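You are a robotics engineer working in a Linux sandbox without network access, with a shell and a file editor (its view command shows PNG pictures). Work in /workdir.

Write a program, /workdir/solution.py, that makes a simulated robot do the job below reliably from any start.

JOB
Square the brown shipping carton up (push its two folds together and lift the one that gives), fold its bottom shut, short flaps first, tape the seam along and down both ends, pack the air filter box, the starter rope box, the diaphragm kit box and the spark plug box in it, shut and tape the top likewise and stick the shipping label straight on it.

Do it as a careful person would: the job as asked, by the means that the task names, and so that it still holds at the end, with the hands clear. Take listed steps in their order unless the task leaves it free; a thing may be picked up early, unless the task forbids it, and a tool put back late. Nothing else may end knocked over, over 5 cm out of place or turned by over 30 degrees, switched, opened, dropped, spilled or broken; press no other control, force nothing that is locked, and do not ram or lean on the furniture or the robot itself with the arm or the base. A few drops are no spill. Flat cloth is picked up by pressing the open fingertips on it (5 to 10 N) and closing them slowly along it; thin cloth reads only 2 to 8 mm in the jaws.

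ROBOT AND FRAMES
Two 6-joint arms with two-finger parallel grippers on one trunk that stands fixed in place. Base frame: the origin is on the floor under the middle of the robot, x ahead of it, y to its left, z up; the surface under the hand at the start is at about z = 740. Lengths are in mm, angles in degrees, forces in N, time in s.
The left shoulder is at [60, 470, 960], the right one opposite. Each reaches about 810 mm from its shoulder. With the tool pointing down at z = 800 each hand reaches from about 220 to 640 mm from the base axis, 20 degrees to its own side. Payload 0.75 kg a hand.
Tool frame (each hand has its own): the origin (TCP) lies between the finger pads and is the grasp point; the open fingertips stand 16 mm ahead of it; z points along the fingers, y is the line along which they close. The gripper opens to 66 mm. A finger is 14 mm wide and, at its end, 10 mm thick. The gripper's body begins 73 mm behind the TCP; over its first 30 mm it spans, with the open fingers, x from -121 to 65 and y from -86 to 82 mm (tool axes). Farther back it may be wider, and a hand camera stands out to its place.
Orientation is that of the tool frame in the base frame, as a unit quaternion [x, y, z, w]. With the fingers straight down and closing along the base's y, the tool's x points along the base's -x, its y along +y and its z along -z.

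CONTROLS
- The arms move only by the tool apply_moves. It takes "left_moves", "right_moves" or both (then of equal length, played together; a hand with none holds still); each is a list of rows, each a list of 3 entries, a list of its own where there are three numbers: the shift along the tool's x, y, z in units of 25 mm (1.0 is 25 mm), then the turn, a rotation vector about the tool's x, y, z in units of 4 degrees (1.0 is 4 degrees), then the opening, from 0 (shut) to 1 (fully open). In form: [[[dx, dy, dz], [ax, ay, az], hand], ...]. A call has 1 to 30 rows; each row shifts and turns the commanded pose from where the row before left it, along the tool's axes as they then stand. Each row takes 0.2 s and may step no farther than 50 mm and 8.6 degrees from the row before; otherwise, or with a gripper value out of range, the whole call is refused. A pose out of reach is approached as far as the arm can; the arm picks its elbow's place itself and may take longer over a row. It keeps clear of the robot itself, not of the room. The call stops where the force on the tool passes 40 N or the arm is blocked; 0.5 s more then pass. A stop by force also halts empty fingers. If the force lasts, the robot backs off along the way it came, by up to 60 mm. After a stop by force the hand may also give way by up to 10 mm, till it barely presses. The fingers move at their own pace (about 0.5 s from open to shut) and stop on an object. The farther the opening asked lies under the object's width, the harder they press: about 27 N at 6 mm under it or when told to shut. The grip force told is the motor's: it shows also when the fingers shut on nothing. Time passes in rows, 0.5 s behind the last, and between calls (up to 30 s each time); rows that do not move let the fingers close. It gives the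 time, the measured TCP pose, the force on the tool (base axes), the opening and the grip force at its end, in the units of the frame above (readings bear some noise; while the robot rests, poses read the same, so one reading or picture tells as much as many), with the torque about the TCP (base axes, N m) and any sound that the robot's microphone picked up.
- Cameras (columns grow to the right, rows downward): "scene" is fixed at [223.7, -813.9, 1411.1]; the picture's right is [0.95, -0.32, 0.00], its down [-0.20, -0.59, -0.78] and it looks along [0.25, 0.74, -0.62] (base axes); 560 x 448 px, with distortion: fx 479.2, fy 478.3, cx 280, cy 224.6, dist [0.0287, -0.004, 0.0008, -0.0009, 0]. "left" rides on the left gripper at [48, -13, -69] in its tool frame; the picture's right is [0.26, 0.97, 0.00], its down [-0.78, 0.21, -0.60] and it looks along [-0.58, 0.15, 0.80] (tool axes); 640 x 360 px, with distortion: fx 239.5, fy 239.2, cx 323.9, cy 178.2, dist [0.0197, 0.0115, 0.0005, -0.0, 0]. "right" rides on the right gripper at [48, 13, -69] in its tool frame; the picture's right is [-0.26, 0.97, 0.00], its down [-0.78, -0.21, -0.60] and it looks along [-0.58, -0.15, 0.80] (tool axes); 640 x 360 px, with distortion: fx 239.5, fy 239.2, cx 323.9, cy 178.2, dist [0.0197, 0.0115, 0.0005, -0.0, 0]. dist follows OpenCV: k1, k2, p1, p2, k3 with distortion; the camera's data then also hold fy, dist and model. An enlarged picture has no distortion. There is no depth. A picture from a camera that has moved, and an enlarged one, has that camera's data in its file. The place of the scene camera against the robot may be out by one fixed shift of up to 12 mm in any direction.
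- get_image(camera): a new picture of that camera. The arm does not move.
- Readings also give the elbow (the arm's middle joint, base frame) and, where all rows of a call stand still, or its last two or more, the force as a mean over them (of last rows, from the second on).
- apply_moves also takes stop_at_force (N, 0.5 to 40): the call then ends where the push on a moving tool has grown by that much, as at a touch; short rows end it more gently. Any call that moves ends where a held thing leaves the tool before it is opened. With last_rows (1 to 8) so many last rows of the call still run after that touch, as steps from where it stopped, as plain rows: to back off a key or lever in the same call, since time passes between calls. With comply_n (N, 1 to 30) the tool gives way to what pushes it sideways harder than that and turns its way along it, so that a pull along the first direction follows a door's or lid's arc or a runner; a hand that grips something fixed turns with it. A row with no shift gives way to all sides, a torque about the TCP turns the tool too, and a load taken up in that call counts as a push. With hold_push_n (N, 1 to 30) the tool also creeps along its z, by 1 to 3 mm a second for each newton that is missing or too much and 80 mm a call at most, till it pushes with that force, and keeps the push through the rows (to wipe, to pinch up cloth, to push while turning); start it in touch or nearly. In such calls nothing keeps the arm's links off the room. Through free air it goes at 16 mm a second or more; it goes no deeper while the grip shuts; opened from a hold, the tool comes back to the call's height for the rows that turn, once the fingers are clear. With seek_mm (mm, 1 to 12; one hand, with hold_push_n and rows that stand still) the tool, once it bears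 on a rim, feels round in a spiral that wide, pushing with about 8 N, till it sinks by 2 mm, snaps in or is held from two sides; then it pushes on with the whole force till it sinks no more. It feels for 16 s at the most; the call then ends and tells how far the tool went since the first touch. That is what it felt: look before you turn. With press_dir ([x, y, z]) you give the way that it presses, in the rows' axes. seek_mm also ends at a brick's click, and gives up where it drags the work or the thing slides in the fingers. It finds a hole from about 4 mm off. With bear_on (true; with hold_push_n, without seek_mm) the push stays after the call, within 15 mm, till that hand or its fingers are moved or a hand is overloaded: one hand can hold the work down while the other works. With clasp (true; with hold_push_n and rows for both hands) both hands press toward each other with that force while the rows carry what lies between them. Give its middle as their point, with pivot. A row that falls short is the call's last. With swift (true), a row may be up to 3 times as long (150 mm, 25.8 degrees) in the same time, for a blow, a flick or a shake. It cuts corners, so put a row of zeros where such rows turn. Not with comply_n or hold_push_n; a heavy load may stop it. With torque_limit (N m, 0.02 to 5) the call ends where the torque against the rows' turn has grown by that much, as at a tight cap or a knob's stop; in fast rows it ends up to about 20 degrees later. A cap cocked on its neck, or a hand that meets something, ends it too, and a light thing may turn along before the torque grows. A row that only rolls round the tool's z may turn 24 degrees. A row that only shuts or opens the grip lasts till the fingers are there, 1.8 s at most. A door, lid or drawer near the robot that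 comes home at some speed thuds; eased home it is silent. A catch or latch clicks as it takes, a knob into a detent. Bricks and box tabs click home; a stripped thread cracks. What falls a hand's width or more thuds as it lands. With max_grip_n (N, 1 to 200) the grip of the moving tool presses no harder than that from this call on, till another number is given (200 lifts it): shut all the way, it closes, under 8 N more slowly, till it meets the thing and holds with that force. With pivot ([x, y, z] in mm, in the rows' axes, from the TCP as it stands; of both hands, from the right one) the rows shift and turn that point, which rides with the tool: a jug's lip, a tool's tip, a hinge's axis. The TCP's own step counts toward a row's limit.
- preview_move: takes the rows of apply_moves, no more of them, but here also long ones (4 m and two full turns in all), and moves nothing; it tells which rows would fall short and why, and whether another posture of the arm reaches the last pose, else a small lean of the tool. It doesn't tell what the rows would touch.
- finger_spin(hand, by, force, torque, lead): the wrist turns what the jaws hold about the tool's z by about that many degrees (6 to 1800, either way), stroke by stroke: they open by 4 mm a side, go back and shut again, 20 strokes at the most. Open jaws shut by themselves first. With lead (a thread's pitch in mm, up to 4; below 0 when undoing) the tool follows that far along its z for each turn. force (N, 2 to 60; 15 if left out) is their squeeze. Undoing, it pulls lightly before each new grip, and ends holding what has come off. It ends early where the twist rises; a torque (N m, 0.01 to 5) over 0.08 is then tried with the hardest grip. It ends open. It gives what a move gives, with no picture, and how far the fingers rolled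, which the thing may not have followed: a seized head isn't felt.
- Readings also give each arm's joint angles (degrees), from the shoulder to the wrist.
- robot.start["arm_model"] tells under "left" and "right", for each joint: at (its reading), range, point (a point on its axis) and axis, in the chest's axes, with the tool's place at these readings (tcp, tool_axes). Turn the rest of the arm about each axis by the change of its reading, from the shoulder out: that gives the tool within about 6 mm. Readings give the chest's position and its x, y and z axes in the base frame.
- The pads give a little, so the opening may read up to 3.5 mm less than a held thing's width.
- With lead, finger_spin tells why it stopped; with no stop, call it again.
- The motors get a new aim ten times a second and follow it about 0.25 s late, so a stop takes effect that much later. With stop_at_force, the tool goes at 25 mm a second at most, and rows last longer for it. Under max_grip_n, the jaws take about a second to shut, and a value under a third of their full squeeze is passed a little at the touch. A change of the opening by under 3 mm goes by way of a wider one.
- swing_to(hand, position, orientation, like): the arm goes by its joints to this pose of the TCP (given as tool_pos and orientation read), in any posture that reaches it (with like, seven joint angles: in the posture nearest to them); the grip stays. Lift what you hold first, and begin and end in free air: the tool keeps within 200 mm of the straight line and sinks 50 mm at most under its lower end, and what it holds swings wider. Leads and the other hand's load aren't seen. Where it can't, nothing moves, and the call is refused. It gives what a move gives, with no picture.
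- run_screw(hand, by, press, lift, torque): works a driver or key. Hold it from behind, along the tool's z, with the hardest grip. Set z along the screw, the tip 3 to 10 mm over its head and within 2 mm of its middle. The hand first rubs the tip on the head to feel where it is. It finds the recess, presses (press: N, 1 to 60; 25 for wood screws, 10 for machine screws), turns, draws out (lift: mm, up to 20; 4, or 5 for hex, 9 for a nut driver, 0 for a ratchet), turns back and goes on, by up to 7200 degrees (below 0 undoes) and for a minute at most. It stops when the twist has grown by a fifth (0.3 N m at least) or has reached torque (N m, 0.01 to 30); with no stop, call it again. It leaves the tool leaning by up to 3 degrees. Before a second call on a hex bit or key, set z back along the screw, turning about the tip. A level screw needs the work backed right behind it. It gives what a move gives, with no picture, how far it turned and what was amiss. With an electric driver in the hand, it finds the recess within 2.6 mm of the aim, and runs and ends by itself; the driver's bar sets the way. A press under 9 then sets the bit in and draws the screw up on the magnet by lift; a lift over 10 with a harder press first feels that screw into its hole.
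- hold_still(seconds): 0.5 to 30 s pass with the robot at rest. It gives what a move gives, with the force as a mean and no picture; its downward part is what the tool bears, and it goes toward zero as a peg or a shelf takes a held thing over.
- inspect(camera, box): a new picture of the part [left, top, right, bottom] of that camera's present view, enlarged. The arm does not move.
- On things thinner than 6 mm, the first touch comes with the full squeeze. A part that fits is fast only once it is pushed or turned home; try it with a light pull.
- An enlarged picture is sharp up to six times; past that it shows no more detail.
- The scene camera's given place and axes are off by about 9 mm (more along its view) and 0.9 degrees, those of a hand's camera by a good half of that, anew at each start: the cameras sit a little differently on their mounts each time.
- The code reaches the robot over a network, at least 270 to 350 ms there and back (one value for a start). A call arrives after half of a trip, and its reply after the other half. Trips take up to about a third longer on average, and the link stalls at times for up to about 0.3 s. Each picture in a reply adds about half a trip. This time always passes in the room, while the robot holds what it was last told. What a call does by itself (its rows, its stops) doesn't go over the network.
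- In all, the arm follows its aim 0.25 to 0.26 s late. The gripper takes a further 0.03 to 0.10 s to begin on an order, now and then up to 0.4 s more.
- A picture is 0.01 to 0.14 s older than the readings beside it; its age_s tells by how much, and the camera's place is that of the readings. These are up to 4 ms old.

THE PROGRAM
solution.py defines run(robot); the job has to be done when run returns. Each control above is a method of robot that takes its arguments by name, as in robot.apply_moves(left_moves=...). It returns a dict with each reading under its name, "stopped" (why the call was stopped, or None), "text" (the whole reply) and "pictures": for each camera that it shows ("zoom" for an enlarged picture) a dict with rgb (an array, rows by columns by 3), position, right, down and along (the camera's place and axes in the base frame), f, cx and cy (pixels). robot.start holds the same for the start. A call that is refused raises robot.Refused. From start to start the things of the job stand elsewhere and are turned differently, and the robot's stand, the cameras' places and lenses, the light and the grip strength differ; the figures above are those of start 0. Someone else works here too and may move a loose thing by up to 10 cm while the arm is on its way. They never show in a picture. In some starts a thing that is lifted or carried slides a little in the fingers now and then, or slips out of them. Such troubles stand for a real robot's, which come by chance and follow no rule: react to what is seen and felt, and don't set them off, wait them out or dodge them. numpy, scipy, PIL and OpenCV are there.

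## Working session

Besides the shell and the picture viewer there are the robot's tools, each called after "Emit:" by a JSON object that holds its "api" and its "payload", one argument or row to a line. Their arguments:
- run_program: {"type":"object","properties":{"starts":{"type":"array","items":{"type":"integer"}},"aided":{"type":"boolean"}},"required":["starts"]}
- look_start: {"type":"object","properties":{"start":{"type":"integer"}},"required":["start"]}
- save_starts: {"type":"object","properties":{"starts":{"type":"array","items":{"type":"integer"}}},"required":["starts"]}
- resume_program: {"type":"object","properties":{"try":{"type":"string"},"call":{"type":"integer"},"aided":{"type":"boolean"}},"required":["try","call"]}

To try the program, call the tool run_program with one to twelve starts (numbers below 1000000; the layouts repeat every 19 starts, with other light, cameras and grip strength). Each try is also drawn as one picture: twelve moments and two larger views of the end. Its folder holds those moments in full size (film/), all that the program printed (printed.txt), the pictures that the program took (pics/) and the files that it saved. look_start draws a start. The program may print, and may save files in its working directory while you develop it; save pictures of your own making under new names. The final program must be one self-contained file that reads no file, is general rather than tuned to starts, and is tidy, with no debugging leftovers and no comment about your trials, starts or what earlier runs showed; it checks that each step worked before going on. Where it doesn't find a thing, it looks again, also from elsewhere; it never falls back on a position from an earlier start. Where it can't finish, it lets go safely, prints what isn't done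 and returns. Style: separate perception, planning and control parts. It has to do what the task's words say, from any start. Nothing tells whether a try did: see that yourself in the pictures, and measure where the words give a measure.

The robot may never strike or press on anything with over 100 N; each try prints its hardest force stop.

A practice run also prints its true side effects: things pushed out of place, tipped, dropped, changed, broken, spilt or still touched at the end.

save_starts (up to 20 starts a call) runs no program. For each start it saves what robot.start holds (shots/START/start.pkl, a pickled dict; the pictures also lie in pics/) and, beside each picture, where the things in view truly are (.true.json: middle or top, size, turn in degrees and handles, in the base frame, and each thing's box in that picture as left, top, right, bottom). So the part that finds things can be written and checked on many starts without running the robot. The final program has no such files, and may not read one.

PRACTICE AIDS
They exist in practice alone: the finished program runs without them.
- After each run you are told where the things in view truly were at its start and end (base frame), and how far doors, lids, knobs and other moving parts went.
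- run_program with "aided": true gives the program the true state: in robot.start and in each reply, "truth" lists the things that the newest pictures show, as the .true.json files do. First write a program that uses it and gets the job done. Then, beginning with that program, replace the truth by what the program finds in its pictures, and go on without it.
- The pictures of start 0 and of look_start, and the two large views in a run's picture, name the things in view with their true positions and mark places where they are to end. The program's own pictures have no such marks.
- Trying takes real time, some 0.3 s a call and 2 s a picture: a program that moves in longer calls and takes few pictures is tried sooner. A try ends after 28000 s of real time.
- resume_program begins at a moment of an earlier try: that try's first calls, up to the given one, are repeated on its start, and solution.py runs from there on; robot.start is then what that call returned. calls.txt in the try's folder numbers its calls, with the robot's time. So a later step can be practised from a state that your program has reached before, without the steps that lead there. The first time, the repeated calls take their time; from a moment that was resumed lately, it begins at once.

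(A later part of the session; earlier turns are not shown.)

```bash
cd /workdir; cat src/e_plan.py
```

```text
# ======================================================================================
# Planning: free space and routes
# ======================================================================================

def tip_at(point, axes):
    """The tool pose whose fingertips' middle is at that point."""
    return Pose(point, axes).advanced(-TIP)


def leaning(way, lean, x):
    """Tool axes that point down and lean by so much toward that level way."""
    return axes_from(way * sind(lean) - UP * cosd(lean), x=x)


def gripper_points(opening):
    """Points on the gripper's outside, in tool axes, the fingertips' eight first."""
    half = opening / 2
    tips = [(x, s * (half + y), TIP) for x in (-4, 4) for y in (0, 5) for s in (1, -1)]
    fingers = [(k * x, s * (half + y * t), z) for x, t, z in ((16, 14, -12), (29, 22, -40))
               for k in (1, -1) for y in (0, 1) for s in (1, -1)]
    rail = [(x, y, z) for x in (-23, 23) for y in (-84, -42, 0, 42, 84) for z in (-73, -98)]
    cameras = ([(68, y, z) for y in (-30, 0, 30) for z in (-66, -95)] +
               [(x, y, z) for x in (-70, -121) for y in (-22, 22) for z in (-100, -145)])
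    return np.array(tips + fingers + rail + cameras, float)


def arm_balls(hand, q, opening, load=()):
    """Balls that stand for the arm, its gripper and the points (in tool axes) of what it holds."""
    elbow, wrist, tool = arm_points(hand, q)
    points = tool @ np.concatenate([gripper_points(opening), np.reshape(load, (-1, 3))])
    links = np.concatenate([np.linspace(tool @ vec(0, 0, -115), wrist, 4), np.linspace(wrist, elbow, 9)[1:],
                            np.linspace(elbow, shoulder(hand), 8)[1:]])
    return np.concatenate([points, links]), np.r_[np.zeros(len(points)), np.full(len(links), 40.0)]


def trunk_room(hand, q):
    """How far the wrist and the hand are from where the robot stops them near its own trunk."""
    _, wrist, tool = arm_points(hand, q)
    return min(np.hypot(point[0] - 10, point[2] - 805) - radius
               for point, radius in ((wrist, 172), (tool @ vec(0, 0, -100), 205)))


class Space:
    """What the arms must keep clear of: the table, blocks (each a pose and half sizes) and each other."""

    def __init__(self, blocks, arms=()):
        self.middles = np.array([pose.pos for pose, _ in blocks]).reshape(-1, 1, 3)
        self.axes = np.array([pose.rot for pose, _ in blocks]).reshape(-1, 3, 3)
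        self.halves = np.array([half for _, half in blocks]).reshape(-1, 1, 3)
        self.arms = {arm.hand: arm_balls(arm.hand, arm.aim, arm.opening, arm.load) for arm in arms}

    def off(self, points):
        """Each point's distance from the nearest block."""
        over = np.abs((points - self.middles) @ self.axes) - self.halves
        off = np.linalg.norm(np.maximum(over, 0), axis=2) + np.minimum(over.max(2), 0)
        return off.min(0, initial=500.0)

    def clearance(self, arm, q, opening=None, load=None, skip=0):
        """The arm's least distance from anything, leaving out so many of its first points."""
        points, radii = arm_balls(arm.hand, q, arm.opening if opening is None else opening, arm.load if load is None else load)
        points, radii = points[skip:], radii[skip:]
        least = (np.minimum(self.off(points), points[:, 2] - TABLE) - radii).min()
        for hand, (others, other_radii) in self.arms.items():
            if hand != arm.hand:
                least = min(least, (cdist(points, others) - radii[:, None] - other_radii).min() - 25)
        return min(least, trunk_room(arm.hand, q) + 20)


def lifted(arm, q, by):
    """The posture with the tool straight over its place, by so much or as far as it goes."""
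    for _ in range(int(by // 30)):
        higher = arm.solve(arm.pose_at(q).shifted(30 * UP), q)
        if higher is None or np.abs(higher - q).max() > 30:
            break
        q = higher
    return q


def rest_posture(hand):
    return inverse(hand, Pose((340, 480 * SIDE[hand], 1040), POINTING_DOWN))


def route(arm, goal, space, margin=30.0, opening=None):
    """A joint track to the goal posture that keeps the margin, or the most of it that its ends allow."""
    def clearance(q):
        return space.clearance(arm, q, opening)

    def track_via(*stations):
        stations = [arm.aim, *stations, goal]
        return [q for a, b in zip(stations, stations[1:]) if np.abs(a - b).max() > 0.01 for q in joint_line(arm.hand, a, b)]

    def candidates():
        yield ()
        for first, last in ((60, 60), (0, 120), (120, 0), (120, 120), (210, 210)):
            yield lifted(arm, arm.aim, first), lifted(arm, goal, last)
        dice = np.random.default_rng(0)
        for spread in np.linspace(8, 45, 70):
            ends = lifted(arm, arm.aim, dice.choice((0, 60, 150))), lifted(arm, goal, dice.choice((0, 60, 150)))
            middle = np.mean(ends, axis=0) + spread * (dice.normal(size=6) * (0.6, 0.6, 0.6, 1, 1, 1) - (0, 0.7, 0, 0, 0, 0))
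            if joint_room(middle) > 6:
                yield ends[0], middle, ends[1]

    ends = [(arm.pose_at(q), clearance(q)) for q in (arm.aim, goal)]

    def shortfall(q):
        tool = arm.pose_at(q)
        return min(margin, *(room - 3 + 0.2 * np.dot(tool.gap(end), (1, 2)) for end, room in ends)) - clearance(q)

    best, least = None, 0.6 * margin
    for stations in candidates():
        track, worst = track_via(*stations) or [goal], 0.0
        for q in track:
            worst = max(worst, shortfall(q))
            if worst >= least:
                break
        if worst < least:
            best, least = track, worst
        if least <= 0:
            break
    return best


# ======================================================================================
# Planning: where to look from
# ======================================================================================

def camera_mount(hand):
    s = SIDE[hand]
    return Pose((48, -13 * s, -70), axes_from((-0.574, 0.154 * s, 0.804), x=(0.259 * s, 0.966, 0)))


def looking_at(hand, target, distance, azimuth, dip, roll=0.0):
    """The tool pose whose camera sees the target from that far, looking that way and so far down.

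    With no roll the fingers point below the line of sight; at 180 they point above it.
    """
    along = rot_z(azimuth) @ rot_y(dip) @ X
    axes = axes_from(along, x=rot_z(azimuth) @ Y) @ rot_z(roll)
    return Pose(target - distance * along, axes) @ camera_mount(hand).inv()


# Distance, azimuth against the line from the shoulder, dip and roll of the calibration pictures.
CALIBRATION_VIEWS = ((340, -60, 55, -120), (340, 0, 45, -60), (340, 60, 45, -90), (340, 10, 70, 0),
                     (340, 60, 45, 60), (400, 60, 45, 150), (340, 0, 45, 90))


def calibration_postures(arm, middle):
    """Postures of varied joint angles from which the hand's camera sees the flat carton."""
    s, toward = SIDE[arm.hand], middle - shoulder(arm.hand)
    found = []
    for distance, azimuth, dip, roll in CALIBRATION_VIEWS:
        for nearer in range(0, 200, 20):
            target = middle - nearer * unit(toward * (1, 1, 0))
            pose = looking_at(arm.hand, target, distance, bearing(toward) - s * azimuth, dip, -s * roll)
            q = inverse(arm.hand, pose, room=6)
            if q is not None and q[4] > 12 and abs(q[3]) < 110:
                found.append(q)
                break
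    return found


def viewpoint(arm, target, distance, azimuth, dip, space):
    """The free posture nearest to the wished one from which the camera sees the target, or None."""
    found = []
    for turn, tilt, roll in itertools.product((0, -15, 15, -30, 30), (0, 12, -12), range(-90, 91, 30)):
        q = arm.solve(looking_at(arm.hand, target, distance, azimuth + turn, min(dip + tilt, 89), roll), UPRIGHT_WRIST, room=5)
        if q is not None and abs(q[3]) < 125:
            found.append((abs(turn) + abs(tilt) + 0.15 * abs(roll) + 0.05 * np.abs(q - arm.aim).sum() + max(0, 20 - q[4]), q))
    return next((q for _, q in sorted(found, key=lambda pair: pair[0]) if space.clearance(arm, q) > 30), None)


# ======================================================================================
# Planning: carrying the carton between both hands
# ======================================================================================

CLASP_OPENING = 40.0


def carton_at(x, y, yaw, roll, flaps):
    """The square carton at rest on the table, rolled about its length: upright at 0, bottom up at 180."""
    carton = Carton(Pose((x, y, 0), rot_z(yaw) @ rot_x(roll)), 90.0, flaps)
    return carton.moved(carton.pose.shifted(UP * (TABLE - carton.points()[:, 2].min())))


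def carry_path(carton, goal):
    """Poses that lift the carton just clear of the table, take it over to the goal and set it down."""
    shape = carton.moved(Pose()).points()
    way = [carton.pose] + line(carton.pose, goal, step=20)
    rise = max(TABLE + 14 - (pose @ shape)[:, 2].min() + pose.pos[2] for pose in way)
    start, end = (Pose((*pose.pos[:2], rise), pose.rot) for pose in (carton.pose, goal))
    return line(carton.pose, start, end, goal.shifted(8 * UP), step=20) + line(goal.shifted(8 * UP), goal, step=4)


def clasp_pose(hand, carton, middle, around, pitch):
    """The tool pose, in the carton's axes, with both fingertips on the end wall about that (y, z).

    The wrist stands out from the carton's long axis toward "around" (0 is along y, 90 along z).
    """
    inward, out = SIDE[hand] * X, vec(0, cosd(around), sind(around))
    point = vec(-middle[0] * cosd(carton.corner), *middle) - inward * (HALF_OUTSIDE[0] + 4 * sind(pitch))
    return tip_at(point, axes_from(inward * cosd(pitch) - out * sind(pitch), x=-out))


def track_room(track):
    """How far a joint track keeps from the ends of the ranges and from a straight wrist."""
    bend = np.array([q[4] for q in track])
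    return min(2 * min(map(joint_room, track)), (bend * np.sign(bend[0])).min())


def plan_clasp(arm, carton, path, space):
    """The hold, in the carton's axes, with which the arm best follows the carton's path.

    Gives it with the posture to begin in, or None.
    """
    up = unit((carton.pose.rot[2] + path[-1].rot[2])[1:])
    middle = np.clip(45 * up, (-34, -12), (34, 12))
    panels, back = Space(list(carton.moved(Pose()).panels().values())), -30 * SIDE[arm.hand] * X
    best, most = None, 3.0
    for turn, pitch in itertools.product(range(-180, 180, 15), (30, 45, 15, 0)):
        hold = clasp_pose(arm.hand, carton, middle, bearing(up) + turn, pitch)
        if panels.off(hold @ gripper_points(CLASP_OPENING)[8:]).min() < 6:
            continue
        poses = [carton.pose @ hold.shifted(back)] + [pose @ hold for pose in [carton.pose] + path[::2]] + [path[-1] @ hold.shifted(back)]
        for start in postures(arm.hand, poses[0]):
            track = arm.trace(poses, start)
            room = min(track_room(track), 28 - 0.02 * np.abs(track[0] - arm.aim).sum()) if track else 0
            if room > most:
                room = min(room, *(space.clearance(arm, q, CLASP_OPENING) for q in track))
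            if room > most:
                best, most = (hold, track[0]), room
    return best


# ======================================================================================
# Planning: flaps and tape. Poses are in the standing carton's axes: x right, y away, z up.
# ======================================================================================

LID, END = HALF_OUTSIDE[2], HALF_OUTSIDE[0]
HOLDING = leaning(X, 16, -Y)
STRADDLE = 36.0


def on_flap(out, angle, radius, off=CARD / 2, along=0.0):
    """A point so far from the hinge of the flap on that side, and so far outside the middle of its card."""
    wall, hinge, sideways = (HALF_LENGTH, SHORT_HINGE, Y) if out[0] else (HALF_WIDTH, LONG_HINGE, X)
    return (out * (wall + CARD / 2 - radius * sind(angle) + off * cosd(angle)) +
            UP * (hinge + radius * cosd(angle) + off * sind(angle)) + along * sideways)


def folding_left(angle):
    """The open left hand pushes the left short flap with one finger; the other passes over it."""
    point = on_flap(-X, angle, np.interp(angle, (0, 60, 90), (60, 62, 66)), along=34)
    return tip_at(point + 34 * HOLDING[:, 1] * np.sign(HOLDING[0, 1]), HOLDING)


def holding_short(depth):
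    """The open left hand has a finger on each short flap."""
    return tip_at(vec(7, 34, SHORT_HINGE - depth), HOLDING)


def folding_right(angle):
    point = on_flap(X, angle, np.interp(angle, (0, 45, 100), (62, 56, 42)), 4, along=-5)
    return tip_at(point, leaning(rot_z(np.interp(angle, (0, 60), (-35, 0))) @ -X, 46, -X))


def folding_near(angle):
    """The open right hand pushes the near long flap with its upper finger; the lower ends on the wall."""
    axes = leaning(Y, 40, X)
    point = on_flap(-Y, angle, np.interp(angle, (0, 30, 60, 90), (66, 60, 50, 48)), np.interp(angle, (0, 50), (5.5, 2)), along=15)
    return tip_at(point - 33 * axes[:, 1] * np.sign(axes[2, 1]), axes)


def folding_far(angle):
    """The left hand pushes the far long flap with one finger; the other ends on the near flap."""
    point = on_flap(Y, angle, np.interp(angle, (0, 45, 90), (64, 62, 74.75 - STRADDLE / 2)), np.interp(angle, (0, 90), (2, 4)), along=-25)
    return tip_at(point - Y * (STRADDLE / 2 + np.interp(angle, (0, 90), (0, 2))), leaning(X, 46, X))


def holding_aside():
    """The shut left hand presses on the far flap, clear of the tape gun's way."""
    way = rot_z(-40) @ X
    return tip_at(vec(-58, 54, LID + 3), leaning(way, 60, way))


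def spreading(hand, angle):
    """The shut hand pushes a long flap outward: the left one the far flap, the right one the near."""
    s = SIDE[hand]
    return tip_at(on_flap(s * Y, angle, 58, -np.interp(angle, (-60, 0), (5, 7))), leaning(s * X, 45, -s * X))


GUN_GRIP = Pose((-62, HANDLE[1], -10), rot_y(12) @ POINTING_DOWN)
TAPE_LEG = 58.0


def gun_at(x, z, tilt, skew=0.0):
    """The gun with its roller's axis at (x, 0, z), travelling to the left; at tilt 0 it points straight down."""
    return Pose((x, 0, z), rot_z(skew) @ axes_from(-Y, x=X * sind(tilt) - UP * cosd(tilt))) @ Pose(-ROLLER)


def gun_points():
    """Points on the tape gun's outside."""
    turns = np.linspace(0, 360, 10, endpoint=False)
    rings = [middle + (radius * cosd(a), radius * sind(a), z) for middle, radius in ((ROLL, ROLL_RADIUS), (ROLLER, ROLLER_RADIUS))
             for a in turns for z in (-29, 29)]
    return np.concatenate([rings, HANDLE + corners(HANDLE_HALF)])


# ======================================================================================
# Planning: the boxes
# ======================================================================================

GRIP_DEPTH, FLOOR = 15.0, CARD / 2 - SHORT_HINGE

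# Where each box goes, in the order of packing: its end of the carton and the box it lies on.
PILES = {"air filter box": (1, None), "starter rope box": (-1, None),
         "diaphragm kit box": (-1, "starter rope box"), "spark plug box": (1, "air filter box")}


def box_grip(name, turned=0, lean=0.0, tilt=0.0, shift=0.0):
    """A grip across the box, in its axes. It leans along the box, tilts across it, and is shifted toward the hand's back."""
    axes = rot_z(turned) @ rot_y(lean) @ rot_x(tilt) @ POINTING_DOWN
    return tip_at(rot_z(turned) @ vec(shift, 0, BOXES[name][2] - GRIP_DEPTH), axes)


def packing_pose(name):
    """The tool's pose, in the standing carton's axes, when it lets go of the box."""
    end, below = PILES[name]
    level = FLOOR + 2 * BOXES[name][2] + (2 * BOXES[below][2] + 2 if below else 0)
    return tip_at(vec(36 * end, 0, max(level - GRIP_DEPTH + 1, LONG_HINGE - 76)), axes_from(-UP, x=end * X))
```

```bash
cd /workdir; cat src/f_job.py
```

```text
# ======================================================================================
# The job's steps
# ======================================================================================

CLASP_FORCE, FOLD_FORCE, HOLD_FORCE, WALL_FORCE, SEAM_FORCE = 12.0, 5.0, 16.0, 6.0, 8.0
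TAPING_POSTURE = vec(30, 20, 110, -165, 55, 20)


class Job:
    """What is known of the things, and the steps that are done with them."""

    def __init__(self, rig):
        self.rig = rig
        self.carton = self.gun = self.gun_home = self.gun_in_hand = self.label = self.board = None
        self.boxes = {}

    # ---- Getting about ----

    def space(self, *without, arms=True):
        """The free space, leaving out the named things."""
        blocks = {name: [(pose, BOXES[name])] for name, pose in self.boxes.items()}
        if self.carton:
            blocks["carton"] = list(self.carton.panels().values())
        if self.gun:
            blocks["gun"] = [(self.gun @ Pose(HANDLE), HANDLE_HALF), (self.gun @ Pose((66, 0, 0)), vec(88, 64, 29))]
        if self.label:
            blocks["feeder"] = [(self.label @ Pose(FEEDER), FEEDER_HALF), (self.label, LABEL_HALF)]
        if self.board:
            blocks["board"] = [self.board]
        return Space([block for name in blocks if name not in without for block in blocks[name]],
                     self.rig.arms.values() if arms else ())

    def go(self, hand, goal, opening=None, like=UPRIGHT_WRIST):
        """Takes a hand through free space to a pose or a posture."""
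        arm = self.rig.arms[hand]
        posture = arm.solve(goal, like) if isinstance(goal, Pose) else goal
        if posture is None:
            raise Failure(f"the {hand} hand cannot reach {goal.pos.round()}")
        track = route(arm, posture, self.space(), opening=max(arm.opening, opening or 0))
        if track is None:
            raise Failure(f"the {hand} hand has no free way to {arm.pose_at(posture).pos.round()}")
        arm.trim = np.zeros(6)
        self.rig.play({hand: track}, None if opening is None else {hand: opening})

    def rest(self, *hands):
        for hand in hands:
            self.go(hand, rest_posture(hand))

    def holds(self, hand, width):
        return -4.5 < self.rig.arms[hand].width - width < 3

    # ---- Carrying the carton ----

    def carry(self, x, y, yaw, roll):
        """Clasps the carton by its end walls and sets it down at that place, rolled so."""
        rig, carton = self.rig, self.carton
        goal = carton_at(x, y, yaw, roll, carton.flaps)
        path = carry_path(carton, goal.pose)
        plans = {hand: plan_clasp(rig.arms[hand], carton, path, self.space("carton", arms=False)) for hand in HANDS}
        if None in plans.values():
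            raise Failure("the hands cannot carry the carton to its place")

        def stations(poses, back=0.0, force=0.0):
            return {hand: [(pose @ hold.shifted(-back * SIDE[hand] * X), SIDE[hand] * force * pose.rot[:, 0]) for pose in poses]
                    for hand, (hold, _) in plans.items()}

        for hand, (_, posture) in plans.items():
            self.go(hand, posture, CLASP_OPENING)
        rig.settle(*HANDS)
        rig.move(**stations([carton.pose], 2), step=10)
        rig.move(**stations([carton.pose] * 2, 0, CLASP_FORCE))
        self.note("clasp", rig.left.aim, rig.right.aim, np.linalg.norm(rig.left.touch - rig.right.touch))
        rig.move(**stations(path, 0, CLASP_FORCE))
        self.note("carried", np.linalg.norm(rig.left.touch - rig.right.touch))
        self.carton = carton.moved(goal.pose)
        rig.move(**stations([goal.pose], 2))
        rig.move(**stations([goal.pose], 30), step=10)

    # ---- Flaps ----

    def shut_short_flaps(self):
        """Both hands fold the short flaps; the left one stays and holds them."""
        rig, at = self.rig, self.carton.standing
        self.go("left", at @ folding_left(-18).shifted(35 * UP), FULL_OPENING)
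        self.go("right", at @ folding_right(-18).shifted(35 * UP), 0)
        rig.settle(*HANDS)
        angles = range(-18, 103, 10)
        rig.move(left=[at @ folding_left(a) for a in angles], right=[at @ folding_right(a) for a in angles], step=12)
        rig.move(left=[at @ holding_short(18)], step=5)
        rig.move(right=[at @ folding_right(102).shifted(by) for by in (vec(20, 0, 20), vec(110, 0, 70))], step=15)
        self.carton.set_upper(left=100.0, right=100.0)

    def shut_long_flaps(self):
        """The right hand folds the near flap, then the left the far one, and it stays and holds both."""
        rig, at, flaps = self.rig, self.carton.standing, self.carton.upper_flaps()

        def stroke(folding, out, first, force):
            pushes = [(a, min(1, (a - first) / 15) * (-out * cosd(a - 10) - UP * sind(a - 10))) for a in np.linspace(first, 90, 14)]
            return ([(at @ folding(a), FOLD_FORCE * at.rot @ way) for a, way in pushes] + [(at @ folding(90), -force * UP)])

        first = min(self.carton.flaps[flaps["near"]], 0) - 18
        self.go("right", at @ folding_near(first).shifted(-25 * Y), FULL_OPENING, vec(70, 30, 70, -39, 70, 0))
        rig.move(right=stroke(folding_near, -Y, first, 12), step=12)
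        self.carton.set_upper(left=90.0, right=90.0, near=90.0)
        self.note("near")
        first = min(self.carton.flaps[flaps["far"]], 0) - 18
        rig.move(left=[at @ holding_short(-20), at @ holding_short(-70).shifted(-40 * X), at @ holding_short(-100).shifted(-90 * X)], step=15)
        rig.move(left=[at @ folding_far(first).shifted(vec(-40, 10, 60)), at @ folding_far(first).shifted(vec(-40, 10, 0))],
                 openings={"left": STRADDLE})
        rig.move(left=stroke(folding_far, Y, first, HOLD_FORCE), step=12)
        self.carton.set_upper(far=90.0)
        rig.move(right=[at @ folding_near(90).shifted(by) for by in (vec(0, -10, 10), vec(0, -50, 60))], step=15)

    def spread_long_flaps(self):
        """Bends both long flaps outward, so that a hand can reach into the carton."""
        rig, at = self.rig, self.carton.standing
        for hand in HANDS:
            self.go(hand, at @ spreading(hand, 15).shifted(50 * UP), 0)
        rig.settle(*HANDS)
        angles = [*range(15, -91, -10), -80, -60, -40]
        rig.move(**{hand: [at @ spreading(hand, a) for a in angles] for hand in HANDS}, step=12)
        rig.move(**{hand: [at @ spreading(hand, -15).shifted(50 * UP)] for hand in HANDS})
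        self.carton.set_upper(near=-45.0, far=-45.0)

    # ---- Tape ----

    def take_gun(self):
        rig, arm = self.rig, self.rig.right
        grip = self.gun @ GUN_GRIP
        self.go("right", grip.advanced(-70), FULL_OPENING)
        rig.settle("right")
        rig.move(right=[grip], step=15)
        rig.grip("right", 0, rows=5)
        if not self.holds("right", 2 * HANDLE_HALF[1]):
            raise Failure("the tape gun's handle was missed")
        self.gun_in_hand, self.gun_home, self.gun = GUN_GRIP.inv(), self.gun, None
        arm.contact, arm.load = self.gun_in_hand @ ROLLER, self.gun_in_hand @ gun_points()
        arm.weight = self.gun_in_hand @ GUN_MASS_CENTRE, GUN_WEIGHT
        rig.move(right=[grip.shifted(30 * UP)], step=10)
        rig.move(right=[grip.shifted(110 * UP)])

    def put_gun_back(self):
        rig, arm = self.rig, self.rig.right
        place = self.gun_home @ self.gun_in_hand.inv()
        self.go("right", place.shifted(90 * UP))
        rig.settle("right")
        rig.move(right=[place.shifted(15 * UP)])
        rig.move(right=[place], step=4)
        arm.contact, arm.load, arm.weight = TIP * UP, (), None
        self.gun, self.gun_in_hand = self.gun_home, None
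        rig.grip("right", 50)
        rig.move(right=[place.advanced(-70)])

    def tape_seam(self):
        """Rolls one strip up the right wall, along the seam and down the left wall, and cuts it."""
        rig, arm, at = self.rig, self.rig.right, self.carton.standing
        first, skew = -25, -6

        def key(x, z, tilt, skew=0.0, push=np.zeros(3)):
            return at @ gun_at(x, z, tilt, skew) @ self.gun_in_hand.inv(), at.rot @ push

        def roller():
            return at.inv() @ arm.touch

        side, lid = END + ROLLER_RADIUS, LID + ROLLER_RADIUS
        low, press = LID - TAPE_LEG, -WALL_FORCE * X
        self.go("right", key(side + 35, low + 30, first, skew)[0], like=TAPING_POSTURE)
        rig.move(right=[key(side + 20, low, first, skew)])
        rig.settle("right")
        self.note("ready", roller())
        rig.move(right=[key(side, low, first, skew), key(side, low, first, skew, press)], step=5)
        wall = roller()[0]
        self.note("wall", roller(), arm.width)
        rig.move(right=[key(wall, low, first, skew, press), key(wall, LID - 5, first, skew, press)], step=6)
        self.note("up", roller(), arm.width)
        press = -SEAM_FORCE * UP
        rig.move(right=[key(side, LID, first, skew, -1.5 * X), key(side - 4, lid + 6, first + 5, skew), key(END - 15, lid + 3, -8, skew / 2)], step=6)
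        self.note("over", roller(), arm.width)
        rig.move(right=[key(END - 17, lid - 3, -8, skew / 2), key(END - 22, lid - 3, -8, skew / 2, press)], step=6)
        top = roller()[2]
        self.note("top", roller(), arm.width)
        rig.move(right=[key(END - 24, top, -8, skew / 2, press), key(30, top, 0, 0, press)], step=8)
        assert roller()[0] < 80
        self.note("hold", roller(), arm.width)
        rig.move(left=[at @ folding_far(90).shifted(15 * UP), at @ holding_aside().shifted(20 * UP)], openings={"left": 0})
        rig.move(left=[(at @ holding_aside(), -4 * UP), (at @ holding_aside(), -HOLD_FORCE * UP)], step=6)
        self.note("aside", roller(), arm.width)
        rig.move(right=[key(-END + 35, top, 22, 0, press)], step=8)
        self.note("far end", roller(), arm.width)
        top = roller()[2]
        rig.move(right=[key(-END, top, 32, 0, press), key(-side + 2, top - 2, 42, 0, press / 3), key(-side, top - 16, 50)], step=6, turn=4)
        self.note("over", roller(), arm.width)
        press = WALL_FORCE * X
        rig.move(right=[key(-side + 6, top - 18, 52), key(-side + 8, top - 18, 52, 0, press)], step=6)
        self.note("left wall", roller(), arm.width)
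        wall, low = roller()[0] - 4, top - ROLLER_RADIUS - TAPE_LEG
        rig.move(right=[key(wall, top - 20, 52, 0, press), key(wall, low, 52, 0, press)], step=6)
        self.note("leg", roller(), arm.width)
        rig.move(right=[key(-side - 4, low, 50), key(-side - 14, low + 30, 40), key(-side - 16, low + 125, 15)], step=12)
        self.note("off", roller())
        rig.move(left=[at @ holding_aside().shifted(15 * UP), at @ holding_aside().advanced(-50).shifted(30 * UP)])

    # ---- Boxes ----

    def take_box(self, hand, name, grip):
        rig, arm = self.rig, self.rig.arms[hand]
        pose = self.boxes[name] @ grip
        self.go(hand, pose.shifted(55 * UP), FULL_OPENING)
        rig.settle(hand)
        rig.move(**{hand: [pose]}, step=15)
        rig.grip(hand, 0)
        if not self.holds(hand, 2 * BOXES[name][1]):
            raise Failure(f"the {name} was missed")
        del self.boxes[name]
        arm.load = grip.inv() @ corners(BOXES[name])
        rig.move(**{hand: [pose.shifted(55 * UP)]})

    def pack_box(self, name):
        rig, arm, at = self.rig, self.rig.left, self.carton.standing
        drop = at @ packing_pose(name)
        over = Pose((*drop.pos[:2], at.pos[2] + 165), drop.rot)
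        grips = [box_grip(name, turned, shift=10) for turned in (0, 180)]
        end = arm.solve(over, UPRIGHT_WRIST)
        reachable = [(grip, arm.solve(self.boxes[name] @ grip, UPRIGHT_WRIST, 5)) for grip in grips]
        grip = min((pair for pair in reachable if pair[1] is not None), key=lambda pair: np.abs(pair[1] - end).sum())[0]
        self.take_box("left", name, grip)
        self.note("taken", arm.width, arm.force)
        self.go("left", over)
        rig.move(left=[drop.shifted(45 * UP)])
        rig.settle("left")
        rig.move(left=[drop], step=10)
        self.note("down", arm.pose.pos - drop.pos, arm.width)
        rig.grip("left", FULL_OPENING)
        arm.load = ()
        rig.move(left=[over.shifted(-15 * UP)])
```

```bash
cd /workdir; cat src/b_camera.py; cat tools/build.sh
```

```text
# ======================================================================================
# Perception: cameras and their calibration
# ======================================================================================

class View:
    """One picture with its camera; the camera's axes are right, down and along."""

    def __init__(self, picture):
        self.rgb = np.asarray(picture["rgb"])
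        u, _, vt = np.linalg.svd(np.column_stack([picture[k] for k in ("right", "down", "along")]))
        self.pose = self.told = Pose(picture["position"], u @ vt)
        self.focal = vec(picture["f"], picture.get("fy", picture["f"]))
        self.centre = vec(picture["cx"], picture["cy"]) - 0.5
        self.dist = np.array(picture.get("dist", np.zeros(5)), float)
        self.smooth = cv2.GaussianBlur(self.rgb.astype(np.float32), (0, 0), 0.6)
        self.size = vec(self.rgb.shape[1], self.rgb.shape[0])

    def project(self, points, pose=None):
        pose = pose or self.pose
        local = (np.asarray(points, float) - pose.pos) @ pose.rot
        depth = np.maximum(local[..., 2], 1.0)
        x, y = local[..., 0] / depth, local[..., 1] / depth
        k1, k2, p1, p2 = self.dist[:4]
        r2 = np.minimum(x * x + y * y, 4.0)
        radial = 1 + k1 * r2 + k2 * r2 * r2
        x, y = x * radial + 2 * p1 * x * y + p2 * (r2 + 2 * x * x), y * radial + p1 * (r2 + 2 * y * y) + 2 * p2 * x * y
        return np.stack([x, y], -1) * self.focal + self.centre

    def rays(self, pixels, pose=None):
        """Directions of sight through the pixels."""
        flat = (np.asarray(pixels, float).reshape(-1, 1, 2) - self.centre) / self.focal
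        flat = cv2.undistortPoints(flat, np.eye(3), self.dist).reshape(-1, 2)
        return np.c_[flat, np.ones(len(flat))] @ (pose or self.pose).rot.T

    def on_level(self, pixels, z, pose=None):
        """Where the pixels lie if they are at height z."""
        pose = pose or self.pose
        rays = self.rays(pixels, pose)
        return pose.pos + rays * ((z - pose.pos[2]) / np.minimum(rays[:, 2:], -1e-3))

    def shows(self, pixels, border=3):
        return ((pixels >= border) & (pixels < self.size - 1 - border)).all(-1)


def sample(image, pixels):
    """The image's values at these (column, row) places."""
    if image.ndim == 3:
        return np.stack([sample(image[..., k], pixels) for k in range(image.shape[2])], -1)
    return map_coordinates(image, [pixels[..., 1], pixels[..., 0]], order=1, mode="nearest")


def grown(mask, by):
    """The mask grown by so many pixels, or shrunk if that is negative."""
    kernel = cv2.getStructuringElement(cv2.MORPH_ELLIPSE, (2 * abs(by) + 1,) * 2)
    return (cv2.dilate if by > 0 else cv2.erode)(mask.astype(np.uint8), kernel) > 0


def blobs(mask, least):
    """The connected parts of a mask that have at least so many pixels, largest first."""
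    count, labels, stats, _ = cv2.connectedComponentsWithStats(mask.astype(np.uint8), connectivity=4)
    order = sorted(range(1, count), key=lambda k: -stats[k, cv2.CC_STAT_AREA])
    return [labels == k for k in order if stats[k, cv2.CC_STAT_AREA] >= least]


def outline_of(mask):
    contours, _ = cv2.findContours(mask.astype(np.uint8), cv2.RETR_EXTERNAL, cv2.CHAIN_APPROX_NONE)
    return np.concatenate(contours).reshape(-1, 2).astype(float)


def pixels_of(mask):
    return np.argwhere(mask)[:, ::-1].astype(float)


def softened(residuals, scale):
    """Residuals whose squares make the Cauchy loss, so that stray ones count little."""
    return np.sign(residuals) * np.sqrt(np.log1p((residuals / scale) ** 2))


def robot_mask(view):
    """The robot's own parts, which are dark and grey."""
    top, low = view.smooth.max(2), view.smooth.min(2)
    return grown(grown((top < 85) & (top - low < 8 + 0.12 * top), -3), 3)


def card_mask(view):
    red, green, blue = np.moveaxis(view.smooth, 2, 0)
    return (red > 1.07 * green) & (red < 1.55 * green) & (green > 1.1 * blue) & (green < 2.1 * blue) & (red > 45)


class Calibration:
    """How an arm and its camera truly lie against their readings."""

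    SPREAD = vec(1, 0.6, 0.4, 3, 1.5, 3, 5, 5, 5, 0.5, 0.5, 0.5, 2.5, 2.5, 1)

    def __init__(self, hand, values=np.zeros(15)):
        self.hand, self.values = hand, np.array(values)
        self.joint_zero, self.base_shift = self.values[:6], self.values[12:]
        self.mount_shift, self.mount_turn = self.values[6:9], rot_of(self.values[9:12])

    def tool(self, read, q):
        """The tool's true pose, from its read pose and joint angles."""
        slip = forward(self.hand, q + self.joint_zero) @ forward(self.hand, q).inv()
        return (slip @ read).shifted(self.base_shift)

    def camera(self, told, read, q):
        mount = read.inv() @ told
        return self.tool(read, q) @ Pose(mount.pos + self.mount_shift, self.mount_turn @ mount.rot)


# The flat carton, in axes at the middle of its lower long wall: x toward the fold that
# rises, y toward the top flaps.
FLAT_LEFT, FLAT_RIGHT, FLAT_HALF_WIDTH, FLAT_TOP = -110.5, 260.5, 127.0, 12.3
FLAT_MIDDLE = (FLAT_LEFT + FLAT_RIGHT) / 2


def flat_edges(spacing=7.0):
    """Points on the flat carton's outline, with their outward directions and the layer they are on."""
    def slope(x):
        return 6.9 + (x + 110) * 0.036

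    edges = [((-111, -44, 6.9), (-111, 44, 6.9), (-1, 0, 0), 0), ((261, -47, FLAT_TOP), (261, 47, FLAT_TOP), (1, 0, 0), 0)]
    for s in (1, -1):
        edges += [((-104, 127 * s, 3), (34, 127 * s, 3), (0, s, 0), 1),
                  ((-104, 123.2 * s, slope(-104)), (34, 123.2 * s, slope(34)), (0, s, 0), 2),
                  ((46, 127 * s, FLAT_TOP), (254, 127 * s, FLAT_TOP), (0, s, 0), 0),
                  ((-108, 54 * s, 6.9), (-108, 120 * s, 6.9), (-1, 0, 0), 0),
                  ((258, 54 * s, FLAT_TOP), (258, 124 * s, FLAT_TOP), (1, 0, 0), 0)]
    rows = [np.r_[point, out, layer] for a, b, out, layer in edges
            for point in np.linspace(a, b, int(np.linalg.norm(np.subtract(a, b)) / spacing) + 1)]
    rows = np.array(rows)
    return rows[:, :3], rows[:, 3:6], rows[:, 6]


def flat_blob(view, near=None):
    """The flat carton's pixels: the card-coloured patch of the right size on the table."""
    best, best_area = None, 25e3
    for blob in blobs(grown(grown(card_mask(view), 2), -4), 1500):
        points = view.on_level(outline_of(blob), TABLE + 10)[:, :2].astype(np.float32)
        middle, sides, _ = cv2.minAreaRect(points)
        area = cv2.contourArea(cv2.convexHull(points))
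        off = np.hypot(*np.subtract(middle, (400, -70) if near is None else near[:2]))
        if off < 260 and max(sides) < 480 and min(sides) < 350 and area > best_area:
            best, best_area = grown(blob, 2), area
    return best


def flat_rim(view, blob):
    """The blob's outline where it is the carton's own, not a finger's or the picture's."""
    rim = outline_of(blob)[::3]
    return rim[view.shows(rim) & (sample(grown(robot_mask(view), 6).astype(np.float32), rim) == 0)]


def off_flat_outline(points, flat):
    local = np.abs((flat.inv() @ points)[:, :2] - (FLAT_MIDDLE, 0)) - ((FLAT_RIGHT - FLAT_LEFT) / 2 - 2, FLAT_HALF_WIDTH)
    return np.linalg.norm(np.maximum(local, 0), axis=1) + np.minimum(local.max(1), 0)


def find_flat(view):
    """The flat carton's pose from one picture, or None. Its slots tell which end is which."""
    blob = flat_blob(view)
    if blob is None:
        return None
    points = view.on_level(flat_rim(view, blob), TABLE + 10)
    middle = view.on_level(pixels_of(blob)[::7], TABLE + 10).mean(0)

    def pose(x):
        return on_table(x[0], x[1], x[2]) @ Pose((-FLAT_MIDDLE, 0, 0))

    fits = [least_squares(lambda x: softened(off_flat_outline(points, pose(x)), 12), (middle[0], middle[1], yaw))
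            for yaw in range(-180, 0, 30)]
    x = min(fits, key=lambda fit: fit.cost).x
    own = robot_mask(view).astype(np.float32)

    def slot_depth(flat):
        grid = np.array([[(40 + dx, s * y, 11) for dx in np.arange(-30, 31)] for s in (1, -1) for y in range(65, 115, 6)])
        pixels = view.project(flat @ grid)
        red = sample(view.smooth[..., 0], pixels)
        clear = (sample(own, pixels).max(1) == 0) & view.shows(pixels).all(1)
        return np.median((np.median(red, 1) - red.min(1))[clear]) if clear.any() else 25.0

    return max((pose(x), pose(x + (0, 0, 180))), key=slot_depth)


def card_edges(view, camera, points, outward, reach):
    """Near each outline point, where bright card ends: the pixels, their normals, and which were found."""
    pixels = view.project(points, camera)
    along = view.project(points + np.cross(outward, UP), camera) - pixels
    normal = np.c_[along[:, 1], -along[:, 0]] / np.linalg.norm(along, axis=1)[:, None]
    normal *= np.sign(((view.project(points + outward, camera) - pixels) * normal).sum(1))[:, None]
    steps = np.arange(-reach, reach + 0.01, 0.25)
    probes, out = pixels[:, None] + steps[:, None] * normal[:, None], normal[:, None]
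    red, card = view.smooth[..., 0], card_mask(view).astype(np.float32)
    drop = sample(red, probes - 0.8 * out) - sample(red, probes + 0.8 * out)
    drop *= (sample(card, probes - 2.5 * out) > 0.5) & (sample(card, probes + 8 * out) < 0.5)
    peak = drop.argmax(1)
    weight = np.maximum(drop - 0.6 * drop.max(1, keepdims=True), 0) * (np.abs(steps - steps[peak, None]) <= 1.5)
    found = pixels + normal * ((weight @ steps) / (weight.sum(1) + 1e-6))[:, None]
    good = (drop.max(1) > 15) & (peak > 0) & (peak < len(steps) - 1) & view.shows(found)
    return found, normal, good & (sample(grown(robot_mask(view), 5).astype(np.float32), found) == 0)


def flat_matches(view, camera, flat, reach):
    """Outline points (in the carton's axes) that this picture shows, with their pixels and normals."""
    points, outward, layer = flat_edges()
    lower, upper = (view.project(flat @ points[layer == k], camera) for k in (1, 2))
    out = view.project(flat @ (points + outward)[layer == 2], camera) - upper
    use = layer == 0
    use[layer == 1] = ((lower - upper) * out).sum(1) > 0
    use[layer == 2] = ~use[layer == 1]
    found, normal, good = card_edges(view, camera, flat @ points[use], outward[use] @ flat.rot.T, reach)
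    return points[use][good], found[good], normal[good]


def calibrate(views, flat):
    """Both arms' calibrations and the flat carton's pose, fitted to the hands' pictures of it.

    Also gives, for each picture, the part of its outline points that the fit meets within a pixel.
    """
    rims = [(view, flat_blob(view, flat @ (FLAT_MIDDLE, 0, 0))) for view in views]
    rims = [(view, flat_rim(view, blob)) for view, blob in rims if blob is not None]
    start = np.r_[np.zeros(30), flat.pos[:2], flat.yaw]
    spread = np.r_[Calibration.SPREAD, Calibration.SPREAD, 100, 100, 30]

    def unpack(x):
        arms = {hand: Calibration(hand, x[15 * k:15 * k + 15]) for k, hand in enumerate(HANDS)}
        return arms, on_table(*x[30:])

    def camera(arms, view):
        return arms[view.hand].camera(view.told, view.read, view.joints)

    def rough(x, scale):
        arms, flat = unpack(x)
        off = [off_flat_outline(view.on_level(rim[::2], TABLE + 10, camera(arms, view)), flat) for view, rim in rims]
        return np.r_[0.3 * softened(np.concatenate(off), scale), (x - start) / spread]

    def misses(x, matches):
        arms, flat = unpack(x)
        return [((view.project(flat @ points, camera(arms, view)) - found) * normal).sum(1)
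                for view, (points, found, normal) in zip(views, matches)]

    def fine(x, matches, scale):
        return np.r_[0.5 * softened(np.concatenate(misses(x, matches)), scale), (x - start) / spread]

    x = start
    for scale in (20, 5):
        x = least_squares(rough, x, args=(scale,), x_scale=spread, max_nfev=8).x
    for reach, scale in ((7, 1.5), (3, 0.5), (2, 0.4)):
        arms, flat = unpack(x)
        matches = [flat_matches(view, camera(arms, view), flat, reach) for view in views]
        x = least_squares(fine, x, args=(matches, scale), x_scale=spread, max_nfev=6).x
    return (*unpack(x), [float((np.abs(miss) < 1).sum()) / len(flat_edges()[0]) for miss in misses(x, matches)])
#!/bin/bash
cd /workdir; cat src/[a-z]_*.py > dev/lib.py
```

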